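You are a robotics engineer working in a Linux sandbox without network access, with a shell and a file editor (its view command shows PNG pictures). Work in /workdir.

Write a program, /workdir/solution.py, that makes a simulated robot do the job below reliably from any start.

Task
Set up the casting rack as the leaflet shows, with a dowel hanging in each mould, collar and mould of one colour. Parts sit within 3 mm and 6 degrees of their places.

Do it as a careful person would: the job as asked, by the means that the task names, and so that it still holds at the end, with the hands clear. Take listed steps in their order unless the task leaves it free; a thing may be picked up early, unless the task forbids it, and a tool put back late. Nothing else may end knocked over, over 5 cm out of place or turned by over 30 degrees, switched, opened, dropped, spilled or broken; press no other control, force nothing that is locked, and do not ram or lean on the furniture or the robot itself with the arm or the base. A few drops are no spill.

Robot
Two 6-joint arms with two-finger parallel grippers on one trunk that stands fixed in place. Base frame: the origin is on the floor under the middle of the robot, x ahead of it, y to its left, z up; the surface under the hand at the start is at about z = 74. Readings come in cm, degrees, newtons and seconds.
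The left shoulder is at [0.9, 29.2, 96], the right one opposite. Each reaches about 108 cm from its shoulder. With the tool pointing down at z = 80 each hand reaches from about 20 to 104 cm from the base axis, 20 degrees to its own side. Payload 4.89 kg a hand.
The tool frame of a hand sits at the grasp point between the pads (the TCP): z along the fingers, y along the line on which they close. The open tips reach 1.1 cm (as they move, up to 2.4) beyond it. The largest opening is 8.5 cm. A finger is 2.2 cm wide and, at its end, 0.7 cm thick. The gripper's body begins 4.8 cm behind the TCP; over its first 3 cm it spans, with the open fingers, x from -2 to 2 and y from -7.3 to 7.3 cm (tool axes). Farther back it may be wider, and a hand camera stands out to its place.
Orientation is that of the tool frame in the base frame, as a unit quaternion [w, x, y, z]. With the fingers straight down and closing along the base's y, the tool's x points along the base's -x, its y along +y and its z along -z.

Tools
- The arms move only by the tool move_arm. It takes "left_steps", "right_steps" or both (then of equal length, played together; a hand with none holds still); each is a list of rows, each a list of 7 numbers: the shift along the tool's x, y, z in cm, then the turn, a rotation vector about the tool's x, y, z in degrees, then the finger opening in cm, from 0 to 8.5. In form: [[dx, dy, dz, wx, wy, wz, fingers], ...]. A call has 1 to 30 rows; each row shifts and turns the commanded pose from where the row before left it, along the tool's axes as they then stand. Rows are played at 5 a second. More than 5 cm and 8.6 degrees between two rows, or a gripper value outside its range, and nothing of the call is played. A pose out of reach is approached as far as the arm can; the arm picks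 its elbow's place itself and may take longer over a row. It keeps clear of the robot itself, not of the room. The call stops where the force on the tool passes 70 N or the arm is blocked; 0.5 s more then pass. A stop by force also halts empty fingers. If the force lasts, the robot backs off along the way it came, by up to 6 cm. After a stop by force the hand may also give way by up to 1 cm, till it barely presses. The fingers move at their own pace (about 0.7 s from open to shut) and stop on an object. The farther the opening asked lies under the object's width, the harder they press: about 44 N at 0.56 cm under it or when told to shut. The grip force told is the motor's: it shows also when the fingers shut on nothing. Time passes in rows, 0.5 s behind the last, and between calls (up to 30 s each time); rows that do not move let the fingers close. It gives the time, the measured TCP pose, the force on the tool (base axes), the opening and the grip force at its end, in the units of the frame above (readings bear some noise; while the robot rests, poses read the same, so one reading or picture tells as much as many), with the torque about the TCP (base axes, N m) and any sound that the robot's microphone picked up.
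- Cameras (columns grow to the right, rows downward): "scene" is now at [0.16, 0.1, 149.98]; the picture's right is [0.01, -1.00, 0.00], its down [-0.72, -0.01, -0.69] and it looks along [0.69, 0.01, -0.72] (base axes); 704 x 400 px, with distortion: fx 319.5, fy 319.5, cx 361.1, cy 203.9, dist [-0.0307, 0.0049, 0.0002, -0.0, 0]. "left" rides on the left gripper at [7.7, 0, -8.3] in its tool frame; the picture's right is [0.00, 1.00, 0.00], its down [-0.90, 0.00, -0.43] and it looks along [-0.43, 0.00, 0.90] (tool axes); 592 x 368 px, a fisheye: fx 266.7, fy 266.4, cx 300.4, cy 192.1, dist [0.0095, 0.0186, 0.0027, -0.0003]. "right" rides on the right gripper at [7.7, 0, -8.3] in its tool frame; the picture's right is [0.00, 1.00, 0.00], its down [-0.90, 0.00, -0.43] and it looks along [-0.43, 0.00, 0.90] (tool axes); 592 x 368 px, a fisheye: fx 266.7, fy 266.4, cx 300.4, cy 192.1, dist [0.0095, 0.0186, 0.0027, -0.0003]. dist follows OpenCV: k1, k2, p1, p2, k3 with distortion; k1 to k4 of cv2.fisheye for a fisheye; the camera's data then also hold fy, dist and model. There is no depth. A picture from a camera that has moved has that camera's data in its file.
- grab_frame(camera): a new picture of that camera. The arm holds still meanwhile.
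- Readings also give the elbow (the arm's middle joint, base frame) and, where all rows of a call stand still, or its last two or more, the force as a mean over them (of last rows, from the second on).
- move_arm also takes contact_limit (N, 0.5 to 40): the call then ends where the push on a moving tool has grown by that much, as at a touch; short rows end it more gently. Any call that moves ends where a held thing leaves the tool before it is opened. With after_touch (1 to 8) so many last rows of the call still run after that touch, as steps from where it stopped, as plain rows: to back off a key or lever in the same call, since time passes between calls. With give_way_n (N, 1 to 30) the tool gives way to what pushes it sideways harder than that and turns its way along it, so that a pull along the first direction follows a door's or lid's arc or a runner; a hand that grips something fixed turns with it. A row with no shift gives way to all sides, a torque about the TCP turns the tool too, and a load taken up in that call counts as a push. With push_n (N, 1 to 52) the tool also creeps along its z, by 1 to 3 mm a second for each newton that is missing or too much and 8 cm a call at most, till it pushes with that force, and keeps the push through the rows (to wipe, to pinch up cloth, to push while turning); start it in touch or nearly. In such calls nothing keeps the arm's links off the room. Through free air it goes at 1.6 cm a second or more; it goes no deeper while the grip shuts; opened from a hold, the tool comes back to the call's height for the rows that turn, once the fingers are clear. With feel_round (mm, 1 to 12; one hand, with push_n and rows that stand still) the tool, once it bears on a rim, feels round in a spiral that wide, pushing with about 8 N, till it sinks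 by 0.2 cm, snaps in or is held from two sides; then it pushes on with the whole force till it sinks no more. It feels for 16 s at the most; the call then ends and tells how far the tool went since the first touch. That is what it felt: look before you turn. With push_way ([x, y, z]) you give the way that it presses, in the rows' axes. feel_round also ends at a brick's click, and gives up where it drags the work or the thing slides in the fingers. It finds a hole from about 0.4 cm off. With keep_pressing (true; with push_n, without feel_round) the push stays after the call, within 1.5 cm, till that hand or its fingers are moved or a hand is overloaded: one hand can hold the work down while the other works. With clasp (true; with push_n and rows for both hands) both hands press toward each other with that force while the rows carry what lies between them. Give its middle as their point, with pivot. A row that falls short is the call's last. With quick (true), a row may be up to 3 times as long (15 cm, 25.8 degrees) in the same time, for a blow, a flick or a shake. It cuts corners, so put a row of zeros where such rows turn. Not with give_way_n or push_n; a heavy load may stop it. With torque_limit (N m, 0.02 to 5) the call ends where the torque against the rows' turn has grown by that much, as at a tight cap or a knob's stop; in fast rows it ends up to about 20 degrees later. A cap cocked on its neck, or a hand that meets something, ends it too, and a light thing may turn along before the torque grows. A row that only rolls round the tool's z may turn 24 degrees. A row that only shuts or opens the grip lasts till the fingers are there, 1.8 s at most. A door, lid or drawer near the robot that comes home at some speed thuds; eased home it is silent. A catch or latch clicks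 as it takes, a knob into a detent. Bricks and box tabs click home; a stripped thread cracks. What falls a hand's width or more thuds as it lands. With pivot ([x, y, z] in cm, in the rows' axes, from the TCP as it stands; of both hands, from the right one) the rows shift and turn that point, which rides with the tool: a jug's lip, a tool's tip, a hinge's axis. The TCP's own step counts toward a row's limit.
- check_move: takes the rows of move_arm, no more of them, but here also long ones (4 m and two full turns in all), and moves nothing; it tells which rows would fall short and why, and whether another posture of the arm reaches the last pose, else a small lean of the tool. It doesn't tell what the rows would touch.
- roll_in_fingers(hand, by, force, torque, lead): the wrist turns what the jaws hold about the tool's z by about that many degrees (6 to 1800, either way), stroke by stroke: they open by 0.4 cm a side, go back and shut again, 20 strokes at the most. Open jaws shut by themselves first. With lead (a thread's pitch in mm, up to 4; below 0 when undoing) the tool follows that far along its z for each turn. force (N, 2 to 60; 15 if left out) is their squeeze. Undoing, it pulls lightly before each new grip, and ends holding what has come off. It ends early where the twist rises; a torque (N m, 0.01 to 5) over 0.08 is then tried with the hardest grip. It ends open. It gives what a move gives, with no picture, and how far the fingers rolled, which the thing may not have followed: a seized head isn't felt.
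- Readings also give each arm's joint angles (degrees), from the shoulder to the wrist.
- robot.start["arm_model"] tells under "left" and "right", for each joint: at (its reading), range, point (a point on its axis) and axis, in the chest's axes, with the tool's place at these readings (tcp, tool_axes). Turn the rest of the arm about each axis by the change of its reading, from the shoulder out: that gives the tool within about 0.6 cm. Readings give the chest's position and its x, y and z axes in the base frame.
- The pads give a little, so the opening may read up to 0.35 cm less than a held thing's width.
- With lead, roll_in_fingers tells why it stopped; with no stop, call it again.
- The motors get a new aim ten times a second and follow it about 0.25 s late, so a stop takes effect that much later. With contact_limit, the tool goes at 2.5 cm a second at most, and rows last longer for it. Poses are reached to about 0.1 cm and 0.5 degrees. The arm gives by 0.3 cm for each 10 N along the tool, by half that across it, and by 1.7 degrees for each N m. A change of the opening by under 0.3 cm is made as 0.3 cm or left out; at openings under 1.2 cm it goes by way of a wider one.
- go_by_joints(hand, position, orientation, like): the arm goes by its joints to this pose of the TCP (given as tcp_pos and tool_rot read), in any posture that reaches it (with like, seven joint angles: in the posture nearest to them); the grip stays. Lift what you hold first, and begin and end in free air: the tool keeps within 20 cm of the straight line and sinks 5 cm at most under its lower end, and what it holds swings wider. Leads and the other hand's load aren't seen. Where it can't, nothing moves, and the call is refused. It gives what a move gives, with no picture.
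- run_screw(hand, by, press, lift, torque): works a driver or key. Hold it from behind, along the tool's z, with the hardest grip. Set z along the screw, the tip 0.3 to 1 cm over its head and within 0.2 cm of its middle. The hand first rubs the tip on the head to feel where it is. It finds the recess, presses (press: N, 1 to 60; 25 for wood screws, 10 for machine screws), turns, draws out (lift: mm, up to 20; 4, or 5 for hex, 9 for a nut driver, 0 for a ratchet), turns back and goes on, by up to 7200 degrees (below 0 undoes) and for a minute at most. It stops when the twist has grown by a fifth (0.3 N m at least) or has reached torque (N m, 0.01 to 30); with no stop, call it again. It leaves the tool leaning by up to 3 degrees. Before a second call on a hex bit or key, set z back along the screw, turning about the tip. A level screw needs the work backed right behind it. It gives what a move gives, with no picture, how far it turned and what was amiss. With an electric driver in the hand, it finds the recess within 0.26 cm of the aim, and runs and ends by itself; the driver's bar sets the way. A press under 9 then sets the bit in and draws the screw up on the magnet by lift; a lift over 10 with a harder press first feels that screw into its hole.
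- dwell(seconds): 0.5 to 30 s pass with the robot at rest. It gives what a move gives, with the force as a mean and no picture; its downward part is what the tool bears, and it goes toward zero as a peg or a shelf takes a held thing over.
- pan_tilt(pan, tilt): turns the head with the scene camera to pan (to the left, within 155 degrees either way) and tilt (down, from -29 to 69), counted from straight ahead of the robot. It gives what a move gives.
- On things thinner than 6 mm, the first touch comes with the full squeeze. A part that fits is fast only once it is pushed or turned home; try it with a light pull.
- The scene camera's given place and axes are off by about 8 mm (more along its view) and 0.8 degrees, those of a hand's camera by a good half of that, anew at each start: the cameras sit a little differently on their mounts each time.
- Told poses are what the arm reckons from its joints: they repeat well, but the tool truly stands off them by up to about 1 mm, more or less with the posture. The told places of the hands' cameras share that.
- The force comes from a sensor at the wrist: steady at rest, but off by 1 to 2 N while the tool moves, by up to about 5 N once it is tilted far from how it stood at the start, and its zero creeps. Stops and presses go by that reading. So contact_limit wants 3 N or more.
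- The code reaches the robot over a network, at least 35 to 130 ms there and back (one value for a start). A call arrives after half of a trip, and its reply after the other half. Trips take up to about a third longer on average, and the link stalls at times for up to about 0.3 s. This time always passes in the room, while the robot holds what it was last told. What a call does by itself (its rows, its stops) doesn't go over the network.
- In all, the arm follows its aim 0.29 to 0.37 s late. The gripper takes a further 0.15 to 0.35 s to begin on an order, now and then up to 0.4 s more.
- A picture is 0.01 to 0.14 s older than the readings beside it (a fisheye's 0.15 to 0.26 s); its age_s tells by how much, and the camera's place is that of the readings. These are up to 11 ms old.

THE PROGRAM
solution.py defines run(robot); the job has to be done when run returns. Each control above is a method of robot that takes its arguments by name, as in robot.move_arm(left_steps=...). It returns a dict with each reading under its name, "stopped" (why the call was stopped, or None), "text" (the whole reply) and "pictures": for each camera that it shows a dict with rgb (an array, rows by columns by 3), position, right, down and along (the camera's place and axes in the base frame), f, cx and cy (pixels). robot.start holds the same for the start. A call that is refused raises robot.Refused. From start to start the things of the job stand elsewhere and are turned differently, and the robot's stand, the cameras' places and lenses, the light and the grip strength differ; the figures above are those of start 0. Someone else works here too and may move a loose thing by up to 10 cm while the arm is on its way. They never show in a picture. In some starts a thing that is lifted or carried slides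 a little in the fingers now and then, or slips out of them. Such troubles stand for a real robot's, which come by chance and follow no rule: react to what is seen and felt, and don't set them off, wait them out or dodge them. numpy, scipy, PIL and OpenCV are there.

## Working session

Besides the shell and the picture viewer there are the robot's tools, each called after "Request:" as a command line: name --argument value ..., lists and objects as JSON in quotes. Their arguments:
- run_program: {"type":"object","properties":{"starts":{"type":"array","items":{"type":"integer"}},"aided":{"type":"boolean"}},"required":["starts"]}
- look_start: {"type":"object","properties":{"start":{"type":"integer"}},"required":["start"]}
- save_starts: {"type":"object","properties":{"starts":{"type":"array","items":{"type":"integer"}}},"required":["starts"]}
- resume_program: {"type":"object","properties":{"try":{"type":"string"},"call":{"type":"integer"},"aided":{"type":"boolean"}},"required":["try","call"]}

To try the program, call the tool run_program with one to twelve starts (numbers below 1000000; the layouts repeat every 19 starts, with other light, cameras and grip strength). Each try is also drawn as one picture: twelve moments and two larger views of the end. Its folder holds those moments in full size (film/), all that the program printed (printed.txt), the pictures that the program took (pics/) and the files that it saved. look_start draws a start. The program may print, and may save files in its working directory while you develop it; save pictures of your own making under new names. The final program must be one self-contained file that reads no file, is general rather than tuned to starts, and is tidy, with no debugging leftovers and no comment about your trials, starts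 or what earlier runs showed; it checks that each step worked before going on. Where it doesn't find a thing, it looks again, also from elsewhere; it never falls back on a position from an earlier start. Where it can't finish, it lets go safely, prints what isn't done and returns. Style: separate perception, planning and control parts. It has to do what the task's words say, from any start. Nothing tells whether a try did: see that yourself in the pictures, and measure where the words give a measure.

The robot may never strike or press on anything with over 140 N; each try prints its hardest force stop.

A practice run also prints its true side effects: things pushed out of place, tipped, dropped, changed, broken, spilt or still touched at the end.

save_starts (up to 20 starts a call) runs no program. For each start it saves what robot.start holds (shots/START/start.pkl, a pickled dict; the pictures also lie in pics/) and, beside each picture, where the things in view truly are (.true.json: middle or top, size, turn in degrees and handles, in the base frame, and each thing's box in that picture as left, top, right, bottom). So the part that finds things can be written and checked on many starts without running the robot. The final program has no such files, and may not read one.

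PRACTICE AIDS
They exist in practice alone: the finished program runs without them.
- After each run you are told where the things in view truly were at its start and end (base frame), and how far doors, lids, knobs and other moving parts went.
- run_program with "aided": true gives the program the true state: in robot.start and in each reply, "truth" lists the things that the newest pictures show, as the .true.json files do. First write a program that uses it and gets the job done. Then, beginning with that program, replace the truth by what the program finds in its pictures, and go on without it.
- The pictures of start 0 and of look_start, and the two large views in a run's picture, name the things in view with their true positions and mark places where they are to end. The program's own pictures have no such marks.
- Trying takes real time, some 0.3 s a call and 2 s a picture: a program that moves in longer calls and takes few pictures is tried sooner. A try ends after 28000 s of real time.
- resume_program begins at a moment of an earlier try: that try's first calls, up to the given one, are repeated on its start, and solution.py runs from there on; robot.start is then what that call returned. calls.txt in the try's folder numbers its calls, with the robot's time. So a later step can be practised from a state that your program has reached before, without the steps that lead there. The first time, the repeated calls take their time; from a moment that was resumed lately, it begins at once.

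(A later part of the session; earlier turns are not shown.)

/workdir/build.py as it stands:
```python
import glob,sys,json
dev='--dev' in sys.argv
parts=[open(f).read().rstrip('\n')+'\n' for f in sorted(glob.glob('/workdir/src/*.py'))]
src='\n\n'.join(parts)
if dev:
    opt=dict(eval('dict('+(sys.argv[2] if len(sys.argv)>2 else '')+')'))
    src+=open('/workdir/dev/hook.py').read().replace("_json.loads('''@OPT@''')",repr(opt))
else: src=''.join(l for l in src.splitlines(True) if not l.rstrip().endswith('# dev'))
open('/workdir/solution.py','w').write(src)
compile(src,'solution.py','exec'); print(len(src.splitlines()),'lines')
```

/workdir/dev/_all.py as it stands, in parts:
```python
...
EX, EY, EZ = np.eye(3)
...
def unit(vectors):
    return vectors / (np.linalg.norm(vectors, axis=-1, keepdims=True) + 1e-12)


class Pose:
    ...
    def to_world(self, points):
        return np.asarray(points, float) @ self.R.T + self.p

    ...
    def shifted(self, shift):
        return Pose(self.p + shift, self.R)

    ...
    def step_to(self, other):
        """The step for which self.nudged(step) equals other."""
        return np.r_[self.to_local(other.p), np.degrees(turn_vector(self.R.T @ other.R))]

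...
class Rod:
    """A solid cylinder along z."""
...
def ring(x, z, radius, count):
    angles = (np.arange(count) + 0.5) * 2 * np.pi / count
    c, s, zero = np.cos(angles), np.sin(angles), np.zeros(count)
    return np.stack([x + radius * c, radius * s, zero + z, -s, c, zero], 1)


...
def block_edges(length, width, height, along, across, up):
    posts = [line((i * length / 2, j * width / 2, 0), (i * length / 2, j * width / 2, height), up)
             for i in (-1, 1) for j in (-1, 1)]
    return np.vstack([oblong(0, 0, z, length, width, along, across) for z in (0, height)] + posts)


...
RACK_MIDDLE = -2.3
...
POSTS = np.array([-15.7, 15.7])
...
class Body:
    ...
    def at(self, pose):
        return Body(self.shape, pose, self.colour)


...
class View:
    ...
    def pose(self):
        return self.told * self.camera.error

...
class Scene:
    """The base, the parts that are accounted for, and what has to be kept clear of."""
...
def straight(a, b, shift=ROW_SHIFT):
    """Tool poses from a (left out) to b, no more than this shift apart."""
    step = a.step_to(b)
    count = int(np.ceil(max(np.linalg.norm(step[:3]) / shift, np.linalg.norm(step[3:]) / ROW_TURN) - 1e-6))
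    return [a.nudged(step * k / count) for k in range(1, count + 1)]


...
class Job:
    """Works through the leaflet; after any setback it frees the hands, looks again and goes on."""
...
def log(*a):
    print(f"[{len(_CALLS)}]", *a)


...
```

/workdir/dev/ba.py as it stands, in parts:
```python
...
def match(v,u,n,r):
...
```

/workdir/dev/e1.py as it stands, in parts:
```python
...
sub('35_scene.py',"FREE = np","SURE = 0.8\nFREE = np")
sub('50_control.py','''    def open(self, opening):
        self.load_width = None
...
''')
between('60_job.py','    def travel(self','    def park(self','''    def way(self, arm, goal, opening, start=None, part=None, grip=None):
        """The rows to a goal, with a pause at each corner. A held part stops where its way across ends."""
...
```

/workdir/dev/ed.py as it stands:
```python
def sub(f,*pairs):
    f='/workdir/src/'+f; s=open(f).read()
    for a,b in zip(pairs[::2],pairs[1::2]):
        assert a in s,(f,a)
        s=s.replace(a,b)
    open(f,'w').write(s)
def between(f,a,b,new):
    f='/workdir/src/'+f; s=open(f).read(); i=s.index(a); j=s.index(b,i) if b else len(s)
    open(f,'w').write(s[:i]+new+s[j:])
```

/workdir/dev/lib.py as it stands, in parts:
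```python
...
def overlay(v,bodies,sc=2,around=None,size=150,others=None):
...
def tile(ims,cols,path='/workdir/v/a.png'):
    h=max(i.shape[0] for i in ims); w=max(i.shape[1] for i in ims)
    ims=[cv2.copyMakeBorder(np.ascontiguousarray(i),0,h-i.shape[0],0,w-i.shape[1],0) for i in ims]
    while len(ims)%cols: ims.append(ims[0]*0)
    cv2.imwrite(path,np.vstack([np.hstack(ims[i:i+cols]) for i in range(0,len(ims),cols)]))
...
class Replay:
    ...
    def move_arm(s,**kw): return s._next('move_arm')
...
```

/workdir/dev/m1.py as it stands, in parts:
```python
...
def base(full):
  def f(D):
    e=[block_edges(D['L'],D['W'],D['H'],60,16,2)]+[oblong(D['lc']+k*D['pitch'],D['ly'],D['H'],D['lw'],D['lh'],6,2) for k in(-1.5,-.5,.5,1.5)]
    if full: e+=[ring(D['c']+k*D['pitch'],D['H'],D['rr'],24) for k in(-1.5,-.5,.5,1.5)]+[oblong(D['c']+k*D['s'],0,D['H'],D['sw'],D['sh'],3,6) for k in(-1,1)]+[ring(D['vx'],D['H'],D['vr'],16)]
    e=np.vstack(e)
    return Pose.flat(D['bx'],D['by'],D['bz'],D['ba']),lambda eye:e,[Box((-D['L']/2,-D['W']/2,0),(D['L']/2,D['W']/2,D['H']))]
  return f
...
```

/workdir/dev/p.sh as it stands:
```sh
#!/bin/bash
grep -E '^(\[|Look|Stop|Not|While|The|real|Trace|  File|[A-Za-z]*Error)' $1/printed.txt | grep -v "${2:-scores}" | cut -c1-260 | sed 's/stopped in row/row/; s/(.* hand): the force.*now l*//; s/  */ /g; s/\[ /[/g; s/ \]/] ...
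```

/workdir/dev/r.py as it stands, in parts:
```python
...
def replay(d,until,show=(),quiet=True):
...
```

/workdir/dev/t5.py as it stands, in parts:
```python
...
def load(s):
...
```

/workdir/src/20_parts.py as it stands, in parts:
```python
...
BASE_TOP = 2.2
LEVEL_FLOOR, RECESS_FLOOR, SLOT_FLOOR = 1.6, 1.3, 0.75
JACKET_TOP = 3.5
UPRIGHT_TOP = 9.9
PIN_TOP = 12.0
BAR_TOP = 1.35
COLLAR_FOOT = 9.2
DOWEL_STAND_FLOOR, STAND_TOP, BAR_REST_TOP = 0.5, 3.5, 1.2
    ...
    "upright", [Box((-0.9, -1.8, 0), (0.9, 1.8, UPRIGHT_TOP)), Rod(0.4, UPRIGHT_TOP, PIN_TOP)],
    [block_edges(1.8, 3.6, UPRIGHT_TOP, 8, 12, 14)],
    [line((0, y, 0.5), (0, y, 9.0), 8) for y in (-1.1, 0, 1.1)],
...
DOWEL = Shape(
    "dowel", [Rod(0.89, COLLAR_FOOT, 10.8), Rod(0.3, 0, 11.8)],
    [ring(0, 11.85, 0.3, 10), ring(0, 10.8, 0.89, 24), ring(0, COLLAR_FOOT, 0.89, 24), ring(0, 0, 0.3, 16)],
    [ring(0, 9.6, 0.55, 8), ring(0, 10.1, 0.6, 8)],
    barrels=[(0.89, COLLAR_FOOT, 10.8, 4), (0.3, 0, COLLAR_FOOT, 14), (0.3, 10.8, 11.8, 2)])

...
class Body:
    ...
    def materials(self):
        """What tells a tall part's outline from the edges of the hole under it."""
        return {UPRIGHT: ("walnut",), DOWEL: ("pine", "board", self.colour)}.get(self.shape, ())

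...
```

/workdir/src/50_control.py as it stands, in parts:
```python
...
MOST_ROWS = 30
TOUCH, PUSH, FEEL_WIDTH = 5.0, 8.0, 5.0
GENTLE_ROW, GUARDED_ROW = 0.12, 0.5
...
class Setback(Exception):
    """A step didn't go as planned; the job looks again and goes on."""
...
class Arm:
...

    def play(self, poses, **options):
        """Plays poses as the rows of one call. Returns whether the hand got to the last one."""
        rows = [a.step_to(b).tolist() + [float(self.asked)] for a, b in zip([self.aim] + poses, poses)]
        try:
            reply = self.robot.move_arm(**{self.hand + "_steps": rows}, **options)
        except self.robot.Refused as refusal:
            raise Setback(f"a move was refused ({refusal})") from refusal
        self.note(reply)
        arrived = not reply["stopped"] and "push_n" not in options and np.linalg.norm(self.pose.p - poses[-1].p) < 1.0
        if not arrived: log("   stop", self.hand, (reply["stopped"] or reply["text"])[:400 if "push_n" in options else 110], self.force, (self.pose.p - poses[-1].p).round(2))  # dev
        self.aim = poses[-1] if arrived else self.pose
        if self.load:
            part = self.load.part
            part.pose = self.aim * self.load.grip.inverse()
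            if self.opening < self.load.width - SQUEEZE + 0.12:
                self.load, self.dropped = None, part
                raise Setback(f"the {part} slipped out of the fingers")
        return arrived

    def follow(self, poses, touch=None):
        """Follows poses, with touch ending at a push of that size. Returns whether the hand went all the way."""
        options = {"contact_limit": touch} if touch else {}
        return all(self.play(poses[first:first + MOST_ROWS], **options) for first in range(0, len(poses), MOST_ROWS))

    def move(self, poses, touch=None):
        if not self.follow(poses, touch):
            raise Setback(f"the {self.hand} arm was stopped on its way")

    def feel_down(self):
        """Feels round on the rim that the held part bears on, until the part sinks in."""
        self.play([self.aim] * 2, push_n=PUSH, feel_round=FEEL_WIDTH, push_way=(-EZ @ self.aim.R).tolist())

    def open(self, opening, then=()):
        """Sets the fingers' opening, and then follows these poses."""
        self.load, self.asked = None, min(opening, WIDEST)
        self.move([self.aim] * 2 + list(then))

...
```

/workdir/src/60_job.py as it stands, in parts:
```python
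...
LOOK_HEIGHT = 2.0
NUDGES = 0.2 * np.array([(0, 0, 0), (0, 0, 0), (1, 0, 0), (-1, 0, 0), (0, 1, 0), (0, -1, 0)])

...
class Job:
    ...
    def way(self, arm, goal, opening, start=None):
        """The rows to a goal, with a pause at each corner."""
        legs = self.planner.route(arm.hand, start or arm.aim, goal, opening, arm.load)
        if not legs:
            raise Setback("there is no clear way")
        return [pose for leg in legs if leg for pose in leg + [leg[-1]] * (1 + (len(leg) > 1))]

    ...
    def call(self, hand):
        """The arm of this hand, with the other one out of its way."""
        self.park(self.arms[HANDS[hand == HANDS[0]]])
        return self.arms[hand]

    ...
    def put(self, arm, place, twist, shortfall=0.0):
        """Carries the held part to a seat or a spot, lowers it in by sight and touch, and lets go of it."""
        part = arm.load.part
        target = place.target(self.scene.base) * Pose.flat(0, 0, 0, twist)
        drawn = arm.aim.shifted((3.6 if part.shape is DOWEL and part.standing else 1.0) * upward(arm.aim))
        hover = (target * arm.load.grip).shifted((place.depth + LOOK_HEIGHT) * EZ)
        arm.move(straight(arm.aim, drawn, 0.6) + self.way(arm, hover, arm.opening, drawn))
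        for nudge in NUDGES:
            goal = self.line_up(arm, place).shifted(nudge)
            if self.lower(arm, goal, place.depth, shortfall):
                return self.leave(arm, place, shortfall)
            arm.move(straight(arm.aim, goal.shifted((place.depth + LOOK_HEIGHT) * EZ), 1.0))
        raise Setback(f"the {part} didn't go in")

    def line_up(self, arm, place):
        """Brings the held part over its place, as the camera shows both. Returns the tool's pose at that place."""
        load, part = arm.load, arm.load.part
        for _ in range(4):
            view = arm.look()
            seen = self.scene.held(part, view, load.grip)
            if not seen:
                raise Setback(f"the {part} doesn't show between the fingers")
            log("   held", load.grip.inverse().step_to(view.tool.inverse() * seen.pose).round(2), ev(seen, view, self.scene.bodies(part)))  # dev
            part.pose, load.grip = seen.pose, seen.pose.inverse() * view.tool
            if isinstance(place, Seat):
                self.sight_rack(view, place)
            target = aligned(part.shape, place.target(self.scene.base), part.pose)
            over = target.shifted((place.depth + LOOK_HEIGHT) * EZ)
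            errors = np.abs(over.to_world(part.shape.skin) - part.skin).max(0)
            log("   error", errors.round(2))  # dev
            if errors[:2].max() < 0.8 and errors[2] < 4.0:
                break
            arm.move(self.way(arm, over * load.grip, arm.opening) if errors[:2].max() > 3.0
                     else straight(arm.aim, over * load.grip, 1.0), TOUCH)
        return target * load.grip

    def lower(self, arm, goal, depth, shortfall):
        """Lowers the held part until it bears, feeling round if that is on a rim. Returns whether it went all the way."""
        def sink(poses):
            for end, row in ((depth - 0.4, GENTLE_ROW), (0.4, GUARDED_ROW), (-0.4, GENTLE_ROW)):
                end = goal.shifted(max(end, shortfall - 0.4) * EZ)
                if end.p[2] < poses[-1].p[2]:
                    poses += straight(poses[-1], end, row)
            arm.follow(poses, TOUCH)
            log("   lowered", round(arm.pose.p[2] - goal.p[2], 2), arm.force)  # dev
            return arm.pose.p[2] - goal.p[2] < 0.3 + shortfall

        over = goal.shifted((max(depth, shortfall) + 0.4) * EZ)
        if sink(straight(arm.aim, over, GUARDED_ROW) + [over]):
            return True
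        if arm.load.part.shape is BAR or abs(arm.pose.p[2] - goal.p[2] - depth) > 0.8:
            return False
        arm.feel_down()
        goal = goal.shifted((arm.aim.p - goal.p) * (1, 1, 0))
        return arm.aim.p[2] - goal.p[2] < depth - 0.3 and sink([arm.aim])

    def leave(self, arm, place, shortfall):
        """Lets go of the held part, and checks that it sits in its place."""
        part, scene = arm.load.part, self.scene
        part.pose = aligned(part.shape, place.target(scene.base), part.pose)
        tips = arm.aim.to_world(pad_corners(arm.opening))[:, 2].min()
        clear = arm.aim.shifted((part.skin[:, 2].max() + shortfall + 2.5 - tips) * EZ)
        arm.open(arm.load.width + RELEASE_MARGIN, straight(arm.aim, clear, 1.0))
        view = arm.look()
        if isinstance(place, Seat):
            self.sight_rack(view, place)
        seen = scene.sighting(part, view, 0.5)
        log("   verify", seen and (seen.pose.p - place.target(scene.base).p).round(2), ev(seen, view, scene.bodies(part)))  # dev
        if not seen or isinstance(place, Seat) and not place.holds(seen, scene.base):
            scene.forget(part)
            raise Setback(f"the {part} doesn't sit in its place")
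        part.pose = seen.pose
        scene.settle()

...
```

```bash
cd /workdir; python3 - <<'E'
import sys; sys.path.insert(0,'dev')
from ed import *
sub('20_parts.py','1.6, 1.3, 0.75','1.6, 1.3, 0.7','UPRIGHT_TOP = 9.9','UPRIGHT_TOP = 10.0','BAR_TOP = 1.35','BAR_TOP = 1.4',
'COLLAR_FOOT = 9.2','COLLAR_FOOT = 9.0','block_edges(1.8, 3.6, UPRIGHT_TOP, 8','block_edges(1.8, 3.6, UPRIGHT_TOP - 0.1, 8',
'ring(0, COLLAR_FOOT, 0.89, 24)','ring(0, 9.2, 0.89, 24)','barrels=[(0.89, COLLAR_FOOT, 10.8, 4)','barrels=[(0.89, 9.2, 10.8, 4)',
'[Rod(0.89, COLLAR_FOOT, 10.8)','[Rod(0.89, 9.2, 10.8)',
'DOWEL: ("pine", "board", self.colour)','DOWEL: ("pine", "board", "pink", self.colour)')
sub('50_control.py','TOUCH, PUSH, FEEL_WIDTH = 5.0, 8.0, 5.0','TOUCH = 5.0',' and "push_n" not in options','',
'[:400 if "push_n" in options else 110]','[:110]')
between('50_control.py','    def feel_down','    def open(','')
between('50_control.py','    def play(','        except self','''    def play(self, poses, touch):
        """Plays poses as the rows of one call. Returns whether the hand got to the last one."""
        rows = [a.step_to(b).tolist() + [float(self.asked)] for a, b in zip([self.aim] + poses, poses)]
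        try:
            reply = self.robot.move_arm(**{self.hand + "_steps": rows}, **({"contact_limit": touch} if touch else {}))
''')
sub('50_control.py','''        options = {"contact_limit": touch} if touch else {}
''','','MOST_ROWS], **options)','MOST_ROWS], touch)')
sub('60_job.py','NUDGES = 0.2 * np.array([(0, 0, 0), (0, 0, 0), (1, 0, 0), (-1, 0, 0), (0, 1, 0), (0, -1, 0)])',
'''TAP_ROUNDS = [[(0, 0), (-0.15, 0), (0.15, 0), (0, 0.15), (0, -0.15)],
              [(0, 0), (-0.14, 0.14), (-0.14, -0.14), (0.14, 0.14), (0.14, -0.14), (-0.3, 0), (0.3, 0)],
              [(0, 0), (0, 0.3), (0, -0.3), (-0.45, 0), (0.45, 0)]]''')
between('60_job.py','        hover = (target * arm.load.grip)','    def line_up','''        hover = (target * arm.load.grip).shifted((place.depth + LOOK_HEIGHT + 1.0) * EZ)
        rows = straight(arm.aim, drawn, 0.6) + self.way(arm, hover, arm.opening, drawn)
        for taps in TAP_ROUNDS:
            arm.move(rows + straight(rows[-1], rows[-1].shifted(-EZ), GUARDED_ROW))
            goal = self.line_up(arm, place)
            if self.insert(arm, goal, place.depth, shortfall, taps):
                return self.leave(arm, place, shortfall)
            rise = max(1.5, goal.p[2] + place.depth + LOOK_HEIGHT + 1.0 - arm.aim.p[2])
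            rows = straight(arm.aim, arm.aim.shifted(rise * EZ), 1.0)
        arm.move(rows)
        raise Setback(f"the {part} didn't go in")

''')
between('60_job.py','    def lower(','    def leave(','''    def insert(self, arm, goal, depth, shortfall, taps):
        """Lowers the held part until it bears; while that is on a rim, tries again at the next of these offsets.

        Returns whether the part went all the way.
        """
        sideways = unit(goal.R[:, 1] * (1, 1, 0))
        mouth = max(depth, shortfall)
        for along, across in taps:
            aimed = goal.shifted(along * np.cross(EZ, sideways) + across * sideways)
            over = aimed.shifted((mouth + 0.4) * EZ)
            poses = [arm.aim]
            if arm.aim.p[2] < over.p[2]:
                poses += straight(arm.aim, arm.aim.shifted((over.p[2] - arm.aim.p[2] + 0.3) * EZ), GUARDED_ROW)
            poses += straight(poses[-1], over, GUARDED_ROW) + [over]
            for height, row in ((depth - 0.4, GENTLE_ROW), (0.4, GUARDED_ROW), (-0.4, GENTLE_ROW)):
                end = aimed.shifted(max(height, shortfall - 0.4) * EZ)
                if end.p[2] < poses[-1].p[2]:
                    poses += straight(poses[-1], end, row)
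            arm.follow(poses[1:], TOUCH)
            gap = arm.pose.p[2] - goal.p[2]
            log("   lowered", along, across, round(gap, 2), arm.force)  # dev
            if gap < shortfall + np.clip(0.4 * depth, 0.3, 0.6):
                return True
            if gap > mouth + 0.8:
                break
        return False

''')
sub('50_control.py','        if not arrived: log(','        if not arrived and "force on the tool changed" not in str(reply["stopped"]): log(')
E
python3 build.py --dev
```

```text
1988 lines
```

Request:
run_program --starts '[5]'

```text
start 5: the program ran to its end; ended at 741 s after 259 calls; force stops 0; side effects: none; picture: runs/010_start5/film.png
truly, at the start (base frame, cm): casting rack base middle [79.8, 14.3, 75.1], turned -90.0 degrees; round spirit level middle [74.7, -21.9, 74.9], turned 172.0 degrees; mould jacket middle [74.4, 48.6, 75.7], turned -79.0 degrees; silicone mould middle [66.1, -12.0, 76.4], turned -160.0 degrees; collared dowel middle [87.3, -22.7, 80.4], turned 73.0 degrees; mould jacket middle [73.4, 40.7, 75.7], turned 88.0 degrees; silicone mould middle [78.0, -32.2, 76.4], turned -6.0 degrees; collared dowel middle [86.3, -26.6, 80.4], turned 73.0 degrees; mould jacket middle [102.8, 43.3, 75.7], turned 110.0 degrees; silicone mould middle [65.0, -25.8, 76.4], turned 18.0 degrees; collared dowel middle [90.0, -14.6, 80.4], turned 73.0 degrees; mould jacket middle [82.0, 45.3, 75.7], turned 73.0 degrees; silicone mould middle [76.2, -10.2, 76.4], turned 85.0 degrees; collared dowel middle [88.4, -18.5, 80.4], turned 73.0 degrees; rack upright middle [102.0, 35.2, 80.0], turned 34.0 degrees; rack upright middle [64.8, 34.1, 80.0], turned 138.0 degrees
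truly, at the end (base frame, cm): casting rack base middle [79.8, 14.3, 75.1], turned -90.0 degrees; round spirit level middle [79.9, -3.6, 76.5], turned -173.0 degrees; mould jacket middle [79.9, 20.1, 77.0], turned -108.0 degrees; silicone mould middle [79.8, 26.9, 77.7], turned -130.0 degrees; collared dowel middle [79.9, 26.9, 83.0], turned 43.0 degrees; mould jacket middle [79.9, 13.3, 77.0], turned 74.0 degrees; silicone mould middle [79.9, 20.1, 77.7], turned 39.0 degrees; collared dowel middle [80.0, 20.1, 83.0], turned 104.0 degrees; mould jacket middle [79.8, 26.9, 77.0], turned 78.0 degrees; silicone mould middle [79.9, 13.3, 77.7], turned 33.0 degrees; collared dowel middle [80.0, 13.3, 83.0], turned 58.0 degrees; mould jacket middle [79.8, 6.4, 77.0], turned 43.0 degrees; silicone mould middle [79.8, 6.4, 77.7], turned 101.0 degrees; collared dowel middle [80.0, 6.5, 83.0], turned 87.0 degrees; rack upright middle [79.9, 32.4, 80.7], turned 90.0 degrees; rack upright middle [79.9, 1.0, 80.7], turned 90.0 degrees
97 n59
[229] pink dowel False right 1.6 1.78 [ 90. -15.  87.  60.  20.   1.] 0.0
[231]    seen [-0.08 -0.08  0.  ] e0.87 p0.91 n64
[233]    seen [-0.12 -0.02  0.  ] e0.80 p0.97 n69
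[234]    grip 1.78 1.76 [-0.1  0.   0.6]
[236]    scores [0.94 0.89 0.87 0.77]
[236]    held [ 0.31  0.09  0.    0.38 -1.86 -0.  ] e0.87 p0.97 n68
[236]    rack [-0.02  0.01  0.  ] 0.04 e0.96 p0.97 n130
[236]    support [-0.  0.  0.] e0.97 p0.99 n170
[236]    error [0.32 0.07 0.18]
[238]    lowered 0 0 0.04 [-0.6 -0.1  1.6]
[240]    rack [-0.02 -0.02  0.  ] 0.0 e0.96 p0.97 n139
[240]    support [0.   0.01 0.  ] e0.96 p0.98 n130
[240]    verify [ 0.14 -0.02 -0.  ] e0.83 p0.91 n57
[240] teal dowel False right 0.8 1.78 [ 88. -19.  86.  15.  12.  -1.] 0.0
[242]    seen [ 0.17 -0.06  0.  ] e0.83 p0.91 n89
[244]    seen [ 0.02 -0.    0.  ] e0.79 p0.91 n92
[245]    grip 1.78 1.81 [-0.5  0.1  0.8]
[247]    scores [0.93 0.88 0.86 0.8 ]
[247]    held [ 0.01 -0.09  0.   -0.78 -0.12  0.  ] e0.86 p0.74 n72
[247]    rack [ 0.03 -0.03  0.  ] 0.03 e0.96 p0.98 n189
[247]    support [-0.   -0.01  0.  ] e0.97 p0.99 n173
[247]    error [0.14 0.09 0.09]
[249]    lowered 0 0 0.03 [-0.3  0.1  1.2]
[251]    rack [-0.02  0.07  0.  ] -0.0 e0.97 p0.98 n192
[251]    support [-0.01 -0.03  0.  ] e0.97 p0.98 n126
[251]    verify [0.16 0.04 0.  ] e0.90 p0.85 n56
[258]    inspect upright [ 0.45  0.9  13.  ] [-0.79 -0.14  0.  ] 0.0
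[258]    inspect upright [ 0.77  0.97 32.  ] [0.08 0.09 0.  ] 0.0
[258]    inspect purple mould [ 0.9   0.96 46.  ] [-0.04  0.09  0.  ] 0.0
[258]    inspect pink mould [  0.71   0.98 135.  ] [-0.01  0.14  0.  ] 0.0
[258]    inspect teal mould [ 0.87  0.97 80.  ] [-0.1   0.08  0.  ] 0.0
[258]    inspect purple dowel [0.75 0.5  9.  ] [0.11 0.2  0.  ] 1.0
[258]    inspect yellow dowel [  0.91   0.98 101.  ] [0.1  0.14 0.  ] 0.3
[258]    inspect pink dowel [  0.91   0.98 104.  ] [0.12 0.13 0.  ] 0.3
[258]    inspect teal dowel [ 0.8   0.97 63.  ] [0.14 0.21 0.  ] 0.8
[258]    inspect jacket [ 0.67  0.86 36.  ] [0.03 0.01 0.  ] 0.0
[258]    inspect jacket [ 0.35  0.94 22.  ] [-0.23 -0.05  0.  ] 0.0
[258]    inspect jacket [ 0.56  0.88 22.  ] [0.08 0.05 0.  ] 0.0
[258]    inspect jacket [ 0.44  0.79 13.  ] [-0.05  0.12  0.  ] 0.0
[258]    inspect spirit level [ 0.68  0.96 54.  ] [-0.03  0.09  0.  ] 0.0
[258]    inspect bar [  0.91   0.98 129.  ] [0.09 0.07 0.  ] 0.0
[258]    inspect yellow mould [  0.86   0.92 129.  ] [0.02 0.07 0.  ] 0.0
The rack is set up.
real time 1161 cpu 39 calls 259
```

Request:
run_program --starts '[1]'

```text
start 1: the program ran to its end; ended at 592 s after 214 calls; force stops 0; side effects: none; picture: runs/011_start1/film.png
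truly, at the start (base frame, cm): casting rack base middle [75.8, 5.2, 75.1], turned -91.0 degrees; round spirit level middle [84.5, -6.1, 74.9], turned 84.0 degrees; mould jacket middle [61.9, 49.2, 75.7], turned 92.0 degrees; silicone mould middle [82.0, -27.5, 76.4], turned 124.0 degrees; collared dowel middle [92.0, -27.3, 80.4], turned 101.0 degrees; mould jacket middle [68.7, 30.3, 75.7], turned 72.0 degrees; silicone mould middle [72.2, -20.6, 76.4], turned 166.0 degrees; collared dowel middle [92.9, -31.2, 80.4], turned 101.0 degrees; mould jacket middle [59.1, 30.5, 75.7], turned 80.0 degrees; silicone mould middle [59.1, -8.3, 76.4], turned 77.0 degrees; collared dowel middle [90.5, -18.8, 80.4], turned 101.0 degrees; mould jacket middle [65.2, 38.8, 75.7], turned -159.0 degrees; silicone mould middle [62.0, -19.7, 76.4], turned 65.0 degrees; collared dowel middle [91.0, -23.0, 80.4], turned 101.0 degrees; rack upright middle [94.4, 41.8, 80.0], turned 80.0 degrees; rack upright middle [93.3, 36.1, 80.0], turned 146.0 degrees
truly, at the end (base frame, cm): casting rack base middle [75.8, 5.2, 75.1], turned -91.0 degrees; round spirit level middle [75.5, -12.8, 76.5], turned 99.0 degrees; mould jacket middle [75.7, -2.7, 77.0], turned 47.0 degrees; silicone mould middle [75.9, 17.6, 77.7], turned 154.0 degrees; collared dowel middle [76.0, 17.7, 83.0], turned -168.0 degrees; mould jacket middle [76.0, 17.6, 77.0], turned 56.0 degrees; silicone mould middle [75.9, 10.8, 77.7], turned -164.0 degrees; collared dowel middle [76.0, 10.8, 83.0], turned 132.0 degrees; mould jacket middle [75.9, 10.8, 77.0], turned 65.0 degrees; silicone mould middle [75.7, 4.1, 77.7], turned 92.0 degrees; collared dowel middle [75.8, 4.0, 83.0], turned 146.0 degrees; mould jacket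 middle [75.7, 4.1, 77.0], turned 170.0 degrees; silicone mould middle [75.6, -2.7, 77.7], turned 79.0 degrees; collared dowel middle [75.7, -2.8, 83.0], turned 119.0 degrees; rack upright middle [76.1, 23.1, 80.7], turned 89.0 degrees; rack upright middle [75.6, -8.2, 80.7], turned 89.0 degrees
84] pink dowel False right 1.5 1.78 [ 90. -18.  87. -45.  20.  -1.] 0.0
[186]    seen [0.02 0.11 0.  ] e0.80 p0.97 n93
[188]    seen [-0.11  0.11  0.  ] e0.86 p0.97 n93
[189]    grip 1.78 1.8 [-0.5  0.5  0.3]
[191]    scores [0.78 0.89 0.87 0.87]
[191]    held [ 0.33 -0.28 -0.   -1.52 -1.77  0.01] e0.87 p0.97 n72
[191]    rack [-0.   -0.01  0.  ] 0.01 e0.97 p0.98 n195
[191]    support [ 0.   -0.02  0.  ] e0.98 p0.99 n194
[191]    error [0.43 0.16 0.18]
[193]    lowered 0 0 -0.01 [-0.9 -0.4  1.5]
[195]    rack [0.01 0.02 0.  ] -0.01 e0.97 p0.98 n194
[195]    support [ 0.01 -0.01  0.  ] e0.97 p0.99 n176
[195]    verify [ 0.09 -0.05  0.  ] e0.92 p0.97 n63
[195] teal dowel False right 0.3 1.78 [ 91. -23.  86.  -0.  11.   0.] 0.0
[197]    seen [0.36 0.08 0.  ] e0.71 p0.85 n91
[199]    seen [-0.05  0.    0.  ] e0.75 p0.97 n93
[200]    grip 1.78 1.76 [-0.6 -1.1  0.5]
[202]    scores [0.88 0.86 0.83 0.82]
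[202]    held [-0.1  -0.05 -0.04 -0.28  0.38  0.  ] e0.81 p0.79 n72
[202]    rack [-0.   -0.02  0.  ] 0.02 e0.96 p0.98 n189
[202]    support [0.   0.01 0.  ] e0.97 p0.99 n173
[202]    error [0.05 0.01 0.04]
[204]    lowered 0 0 0.03 [-0.4 -1.   1.6]
[206]    rack [-0.03  0.04  0.  ] -0.03 e0.97 p0.98 n201
[206]    support [-0.03 -0.03  0.  ] e0.97 p0.99 n153
[206]    verify [0.2  0.01 0.  ] e0.87 p0.85 n59
[213]    inspect upright [ 0.77  0.98 40.  ] [ 0.09 -0.16  0.  ] 0.0
[213]    inspect upright [ 0.73  0.94 18.  ] [-0.07 -0.1   0.  ] 0.0
[213]    inspect purple mould [ 0.92  0.96 47.  ] [-0.05 -0.22  0.  ] 0.0
[213]    inspect yellow mould [  0.93   0.88 131.  ] [ 0.08 -0.22  0.  ] 0.0
[213]    inspect pink mould [  0.9    0.98 130.  ] [-0.05 -0.04  0.  ] 0.0
[213]    inspect teal mould [ 0.9   0.97 80.  ] [-0.05 -0.11  0.  ] 0.0
[213]    inspect purple dowel [0.  0.5 0. ] [0.04 0.12 0.  ] 0.6
[213]    inspect yellow dowel [ 0.92  0.98 94.  ] [ 0.15 -0.11  0.  ] 0.1
[213]    inspect pink dowel [ 0.93  0.98 99.  ] [ 0.07 -0.15  0.  ] 0.1
[213]    inspect teal dowel [ 0.83  0.97 63.  ] [ 0.11 -0.17 -0.  ] 0.7
[213]    inspect jacket [ 0.57  0.88 34.  ] [-0.11 -0.14  0.  ] 0.0
[213]    inspect jacket [0.5 0.5 3. ] [ 0.32 -0.22  0.  ] 0.0
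[213]    inspect jacket [ 0.76  0.88 42.  ] [-0.09 -0.14  0.  ] 0.0
[213]    inspect jacket [ 0.68  0.88 16.  ] [ 0.1  -0.07  0.  ] 0.0
[213]    inspect spirit level [ 0.65  0.96 59.  ] [ 0.01 -0.11  0.  ] 0.0
[213]    inspect bar [  0.93   0.99 137.  ] [ 0.11 -0.18  0.  ] 0.0
The rack is set up.
real time 1002 cpu 38 calls 214
```

```bash
ls /workdir/runs | tail -3; nproc
```

```text
009_start0
010_start5
011_start1
2
```

```bash
cd /workdir; cat > dev/q.sh <<'E'
#!/bin/bash
# short form: only picks, setbacks, taps and large in-hand changes
python3 - "$@" <<'P'
import sys,re
for d in sys.argv[1:]:
    print('==',d); line=''
    for l in open(d+'/printed.txt'):
        l=re.sub(r' +',' ',l.rstrip()).replace('[ ','[').replace(' ]',']')
        m=re.match(r'\[(\d+)\] (\w+)(.*)',l)
        if not m:
            if re.match(r'Look|Stop|Not|While|The|real|Trace| File|\w*Error',l): print(line); line=''; print(l[:150])
            continue
        n,k,r=m.groups(); nums=[float(x) for x in re.findall(r'-?\d+\.?\d*(?:e-?\d+)?',r)]
        if k in('scores','rack','support','error','inspect','grip'):
            if k=='rack' and ('None' in r or max(map(abs,nums[:2]))>.15): line+=f' RACK{n}{r[:24]}'
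            if k=='grip' and abs(nums[0]-nums[1])>.15: line+=f' GRIP{nums[:2]}'
        elif k=='seen':
            if 'None' in r or max(map(abs,nums[:2]))>.3 or nums[3]<.7: line+=f' seen{n}{r}'
        elif k=='held':
            if max(map(abs,nums[:3]))>.15 or nums[6]<.75: line+=f' held{n}{r[:-10]}'
        elif k=='lowered': line+=f' L{nums[2]}'+(f'@{nums[0]},{nums[1]}' if nums[0] or nums[1] else '')
        elif k=='verify':
            if 'None' in r or max(map(abs,nums[:2]))>.2 or nums[3]<.75: line+=f' verify{n}{r}'
        elif k=='stop': line+=f' STOP{n}{r[:70]}'
        else:
            if line: print(line)
            line=f'[{n}] {k}{r}'.replace(' False','').replace('. ',' ').replace('.]',']').replace('] 0.0',']')[:150]
    print(line)
P
E
bash dev/q.sh runs/010_start5 runs/011_start1; python3 - <<'E'
import pickle,numpy as np
s,c=pickle.load(open('/workdir/runs/011_start1/calls.pkl','rb'))
t=0;A=[];b=[]
for n,k,r in c:
    dt=r.get('t',t)-t; t=r.get('t',t)
    A.append((n=='grab_frame',n!='grab_frame',dt*(n!='grab_frame' and 'contact_limit' not in k),dt*('contact_limit' in k))); b.append(r['real'])
A=np.array(A,float); x=np.linalg.lstsq(A,b,rcond=None)[0]; print(x,A.sum(0),A.sum(0)*x)
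print([list(r['pictures']) for n,k,r in c[30:40]])
E
```

```text
== runs/010_start5
[26] survey [79.85 14.36 74] -89.85 ['purple', 'yellow', 'pink', 'teal'] []
[26] spirit level right 0.0 2.8 [75 -22 77 15 -0 0] seen28 [-0.05 -0. 0.] e0.69 p0.96 n71 L0.02
[37] jacket left 0.0 4.95 [82 45 78 15 -0 0] held45 [-0.02 0.02 -0.02 0.62 0.12 -0.01] e0.74 L0.0
[48] jacket left 0.3 4.95 [73 41 78 -45 -0 0] L0.05
[59] jacket left 0.2 4.95 [74 49 78 -30 -0 0] L0.04
[69] jacket left 3.6 4.95 [102 44 78 -26 35 -6] seen71 [0.07 0.05 0.] e0.61 p0.92 n103 seen73 [-0.02 0.03 0.] e0.56 p0.73 n103 held76 [0.3 0.06 -0.04 2.39 -4.51 0.09] e0.87 L0.08
[79] purple mould left 0.1 4.8 [66 -12 80 -75 -0 0] L0.01
[90] yellow mould right 2.0 4.8 [77 -32 80 15 30 0]
Looking again: the yellow mould isn't where it was.
[101] find [('yellow mould', array([70.2, -31.9, 76.4]), 0)] []
[101] yellow mould right 2.2 4.8 [69 -32 80 0 30 0] L0.08
[113] pink mould left 0.4 4.8 [65 -26 80 -60 10 0] L0.04
[125] teal mould right 0.3 4.8 [76 -10 80 30 10 0] L0.03
[137] upright left 0.5 1.8 [65 34 83 46 -0 0] L-0.01
[147] upright left 4.6 1.8 [102 36 84 -56 40 -0] L1.26 L1.49@-0.15,0.0 L1.49@0.15,0.0 L1.51@0.0,0.15 L1.27@0.0,-0.15 L1.29 L1.52@-0.14,0.14 L1.27@-0.14,-0.14 L1.5@0.14,0.14 L1.29@0.14,-0.14 L1.29@-0.3,0.0 L1.52@0.3,0.0 L1.23 L1.52@0.0,0.3 L1.26@0.0,-0.3 L1.36@-0.45,0.0 L1.52@0.45,0.0
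Looking again: the upright didn't go in.
 L0.05
[182] upright left 4.6 1.8 [102 36 84 -55 40 -0] held190 [0.03 0.26 0.03 1.81 0.09 0.55] e0.92 L0.04 verify193 [0.21 0.06 0.] e0.83 p0.98 n69
[193] bar left 1.1 3.0 [63 13 77 -93 -0 25] L0.08
[205] purple dowel right 5.7 1.78 [87 -24 86 76 41 -1] held213 [-0.19 0.01 -0.02 -0.02 0.66 -0.01] e0.92 RACK213 None None None L0.04
[217] yellow dowel right 2.1 1.78 [86 -27 87 15 30 -0] seen219 [-0.36 0.09 0.] e0.82 p0.91 n93 L0.05
[229] pink dowel right 1.6 1.78 [90 -15 87 60 20 1] held236 [0.31 0.09 0. 0.38 -1.86 -0.] e0.87 L0.04
[240] teal dowel right 0.8 1.78 [88 -19 86 15 12 -1] L0.03
The rack is set up.

real time 1161 cpu 39 calls 259

== runs/011_start1
[26] survey [75.78 5.13 74] -91.06 ['purple', 'yellow', 'pink', 'teal'] []
[26] spirit level right 0.1 2.8 [84 -6 77 15 3 -1] L0.75 L0.82@-0.15,0.0 L0.26@0.15,0.0
[40] jacket left 0.0 4.95 [62 49 78 15 -0 0] L0.04
[50] jacket left 0.1 4.95 [65 39 78 -30 -0 0] L0.01
[61] jacket left 0.2 4.95 [59 30 78 -45 -0 0] L0.01
[72] jacket left 0.3 4.95 [69 30 78 -60 -0 0] L0.05
[83] purple mould right 0.9 4.8 [82 -28 80 15 20 -0] held90 [0.25 0.06 -0.14 0.15 -1.45 -0.] e0.88 L-0.1
[93] yellow mould right 0.3 4.8 [72 -21 80 15 10 0] held100 [0.21 0.15 -0.17 1.19 -0.24 0.] e0.81 L3.29 L-0.1@-0.15,0.0
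[106] pink mould left 0.1 4.8 [59 -8 80 -60 -0 0] L0.05
[116] teal mould left 0.0 4.8 [62 -20 80 -60 -0 0] L0.09
[126] upright left 3.2 1.8 [93 36 84 56 10 0] L0.01
[139] upright left 0.4 1.8 [94 42 84 -9 10 0] L0.04
[149] bar left 1.1 3.0 [66 8 78 -91 0 -1] L0.05
[160] purple dowel right 2.1 1.78 [92 -27 87 -60 19 0] held168 [0.14 -0.25 -0.01 -1.43 -0.76 -0.] e0.91 RACK168 [0. 0.18 0.] 0.06 e0.92 L0.0
[172] yellow dowel right 0.5 1.78 [93 -31 86 0 12 -1] L0.01
[184] pink dowel right 1.5 1.78 [90 -18 87 -45 20 -1] held191 [0.33 -0.28 -0. -1.52 -1.77 0.01] e0.87 L-0.01
[195] teal dowel right 0.3 1.78 [91 -23 86 -0 11 0] seen197 [0.36 0.08 0.] e0.71 p0.85 n91 L0.03
The rack is set up.

real time 1002 cpu 38 calls 214

[1.97705545 1.65621385 0.74369794 1.30966157] [ 80.  134.  380.8 211.5] [158.16443563 221.93265564 283.20017669 276.99342151]
[[], [], [], ['right'], [], [], [], [], ['right'], []]
```

View /workdir/runs/010_start5/film.png

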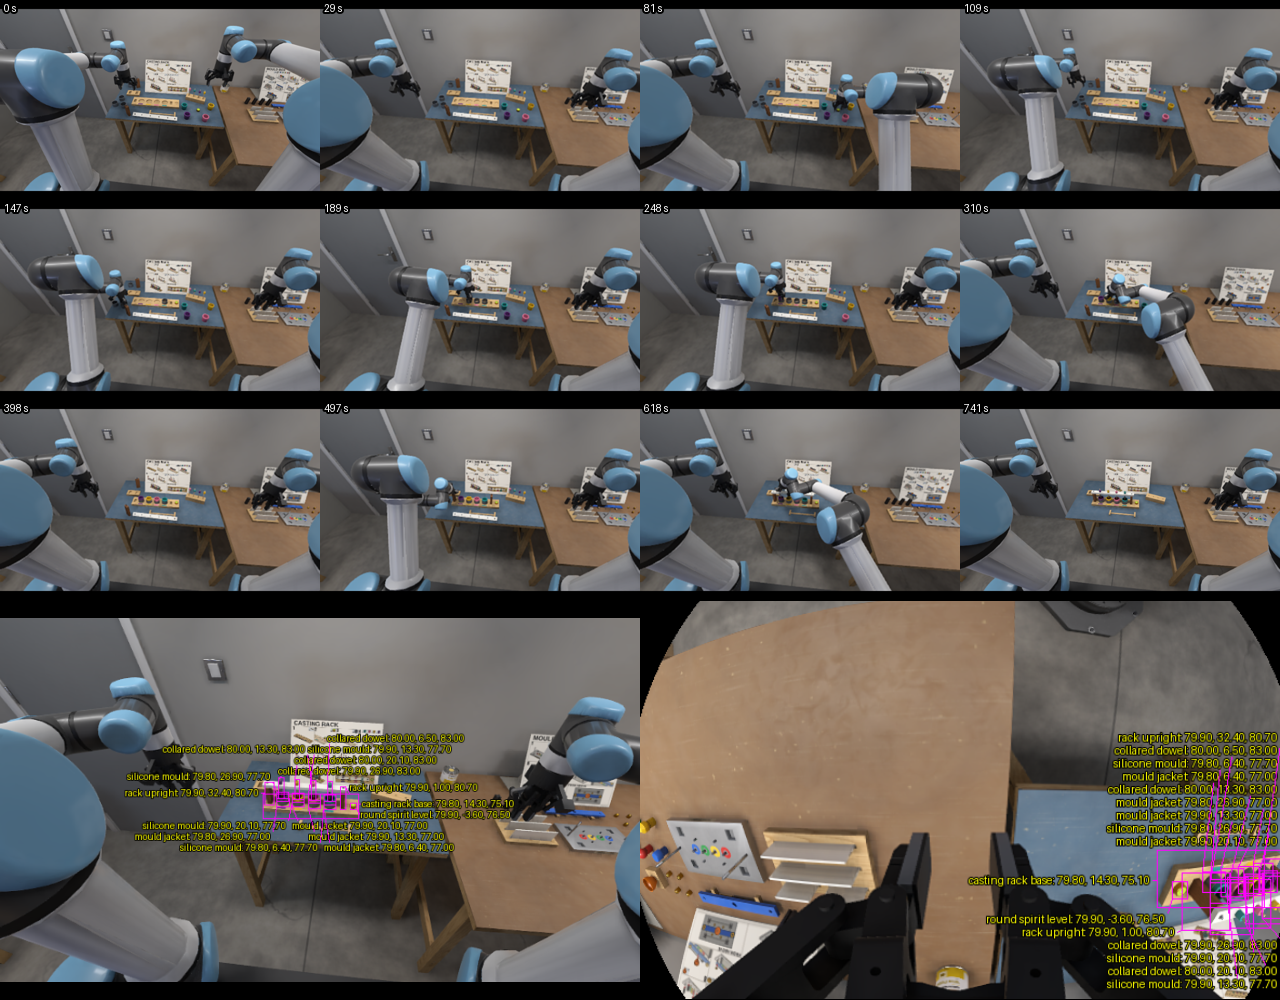

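```bash
cd /workdir; bash dev/p.sh runs/010_start5 | sed -n '/^\[147\] upright/,/^\[193\] bar/p' | grep -v lowered; cat > dev/m10.py <<'E'
from r import *
import lib
d=sys.argv[1]
H={}; h0=Scene.held; s0=Job.sight_rack; B={}
def held(self,part,view,grip):
    r=h0(self,part,view,grip); H[view.n]=r; return r
def sr(self,view,seat):
    s0(self,view,seat); B[view.n]=self.scene.base.at(self.scene.base.pose)
Scene.held=held; Job.sight_rack=sr
job,views,seen=replay(d,191,[])
ims=[]
def g(v): v.image=255*(v.image.clip(0)/255)**.6; return v
for n in (34,37):
    v=g(views[n]); p=B[n].pose.to_world((RACK_MIDDLE+POSTS[1],0,2.2)); ims.append(overlay(v,[],sc=4,around=p,size=110))
ns=[n for n in H if n>150]; print(ns)
for n in ns[:3]+ns[-1:]:
    v=g(views[n]); p=H[n].pose.p-1.*EZ; ims.append(overlay(v,[H[n],B[n]],sc=4,around=p,size=110))
tile(ims,3)
E
rm -f v/a.png; python3 dev/m10.py runs/010_start5
```

```text
[147] upright False left 4.6 1.8 [102. 36. 84. -56. 40. -0.] 0.0
[149] seen [-0.01 -0.12 0.] e0.83 p0.98 n82
[151] seen [-0. -0.12 0.] e0.84 p0.98 n92
[153] grip 1.8 1.81 [-0.4 -2.2 3.3]
[155] held [0. 0.01 -0.01 0.07 0.25 0.44] e0.92 p0.98 n69
[155] rack [0.03 -0.01 0.] 0.05 e0.96 p0.97 n131
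[155] error [0.09 0.06 1.12]
[162] held [0.01 0.02 0.02 0.13 0.02 0.18] e0.93 p0.98 n69
[162] rack [0.03 -0.01 0.] 0.03 e0.96 p0.97 n126
[162] error [0.03 0.07 0.01]
[171] held [-0.01 0.01 -0.01 0.08 0.14 0.07] e0.92 p0.98 n69
[171] rack [-0.02 -0. 0.] -0.05 e0.95 p0.97 n126
[171] error [0.31 0.17 0.04]
Looking again: the upright didn't go in.
[179] held [0.02 0. 0.06 0.09 -0.29 -0.21] e0.94 p0.98 n69
[179] error [0.08 0.07 0.22]
[182] verify [0.09 0.03 0.] e0.87 p0.98 n83
[182] upright False left 4.6 1.8 [102. 36. 84. -55. 40. -0.] 0.0
[184] seen [0.01 -0.01 0.] e0.85 p0.98 n87
[186] seen [0.05 -0.23 0.] e0.76 p0.98 n58
[188] grip 1.8 1.81 [-0.7 -1.2 4.2]
[190] held [0.03 0.26 0.03 1.81 0.09 0.55] e0.92 p0.98 n50
[190] rack [0. 0. 0.] 0.03 e0.96 p0.97 n133
[190] error [0.32 0.11 1.07]
[193] rack [0.01 0. 0.] -0.05 e0.96 p0.97 n106
[193] verify [0.21 0.06 0.] e0.83 p0.98 n69
[193] bar False left 1.1 3.0 [63. 13. 77. -93. -0. 25.] 0.0
Looking again: the yellow mould isn't where it was.
Looking again: the upright didn't go in.
end 191 End()Traceback (most recent call last):
  File "/workdir/dev/m10.py", line 14, in <module>
    v=g(views[n]); p=B[n].pose.to_world((RACK_MIDDLE+POSTS[1],0,2.2)); ims.append(overlay(v,[],sc=4,around=p,size=110))
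        ~~~~~^^^
KeyError: 34
```

View /workdir/v/a.png

```text
The path /workdir/v/a.png does not exist. Please provide a valid path.
```

```bash
cd /workdir; sed -i 's/for n in (34,37):/for n in sorted(B)[:2]:/' dev/m10.py; rm -f v/a.png; python3 dev/m10.py runs/010_start5
```

```text
Looking again: the yellow mould isn't where it was.
Looking again: the upright didn't go in.
end 191 End()
[155, 162, 171, 179, 190]
```

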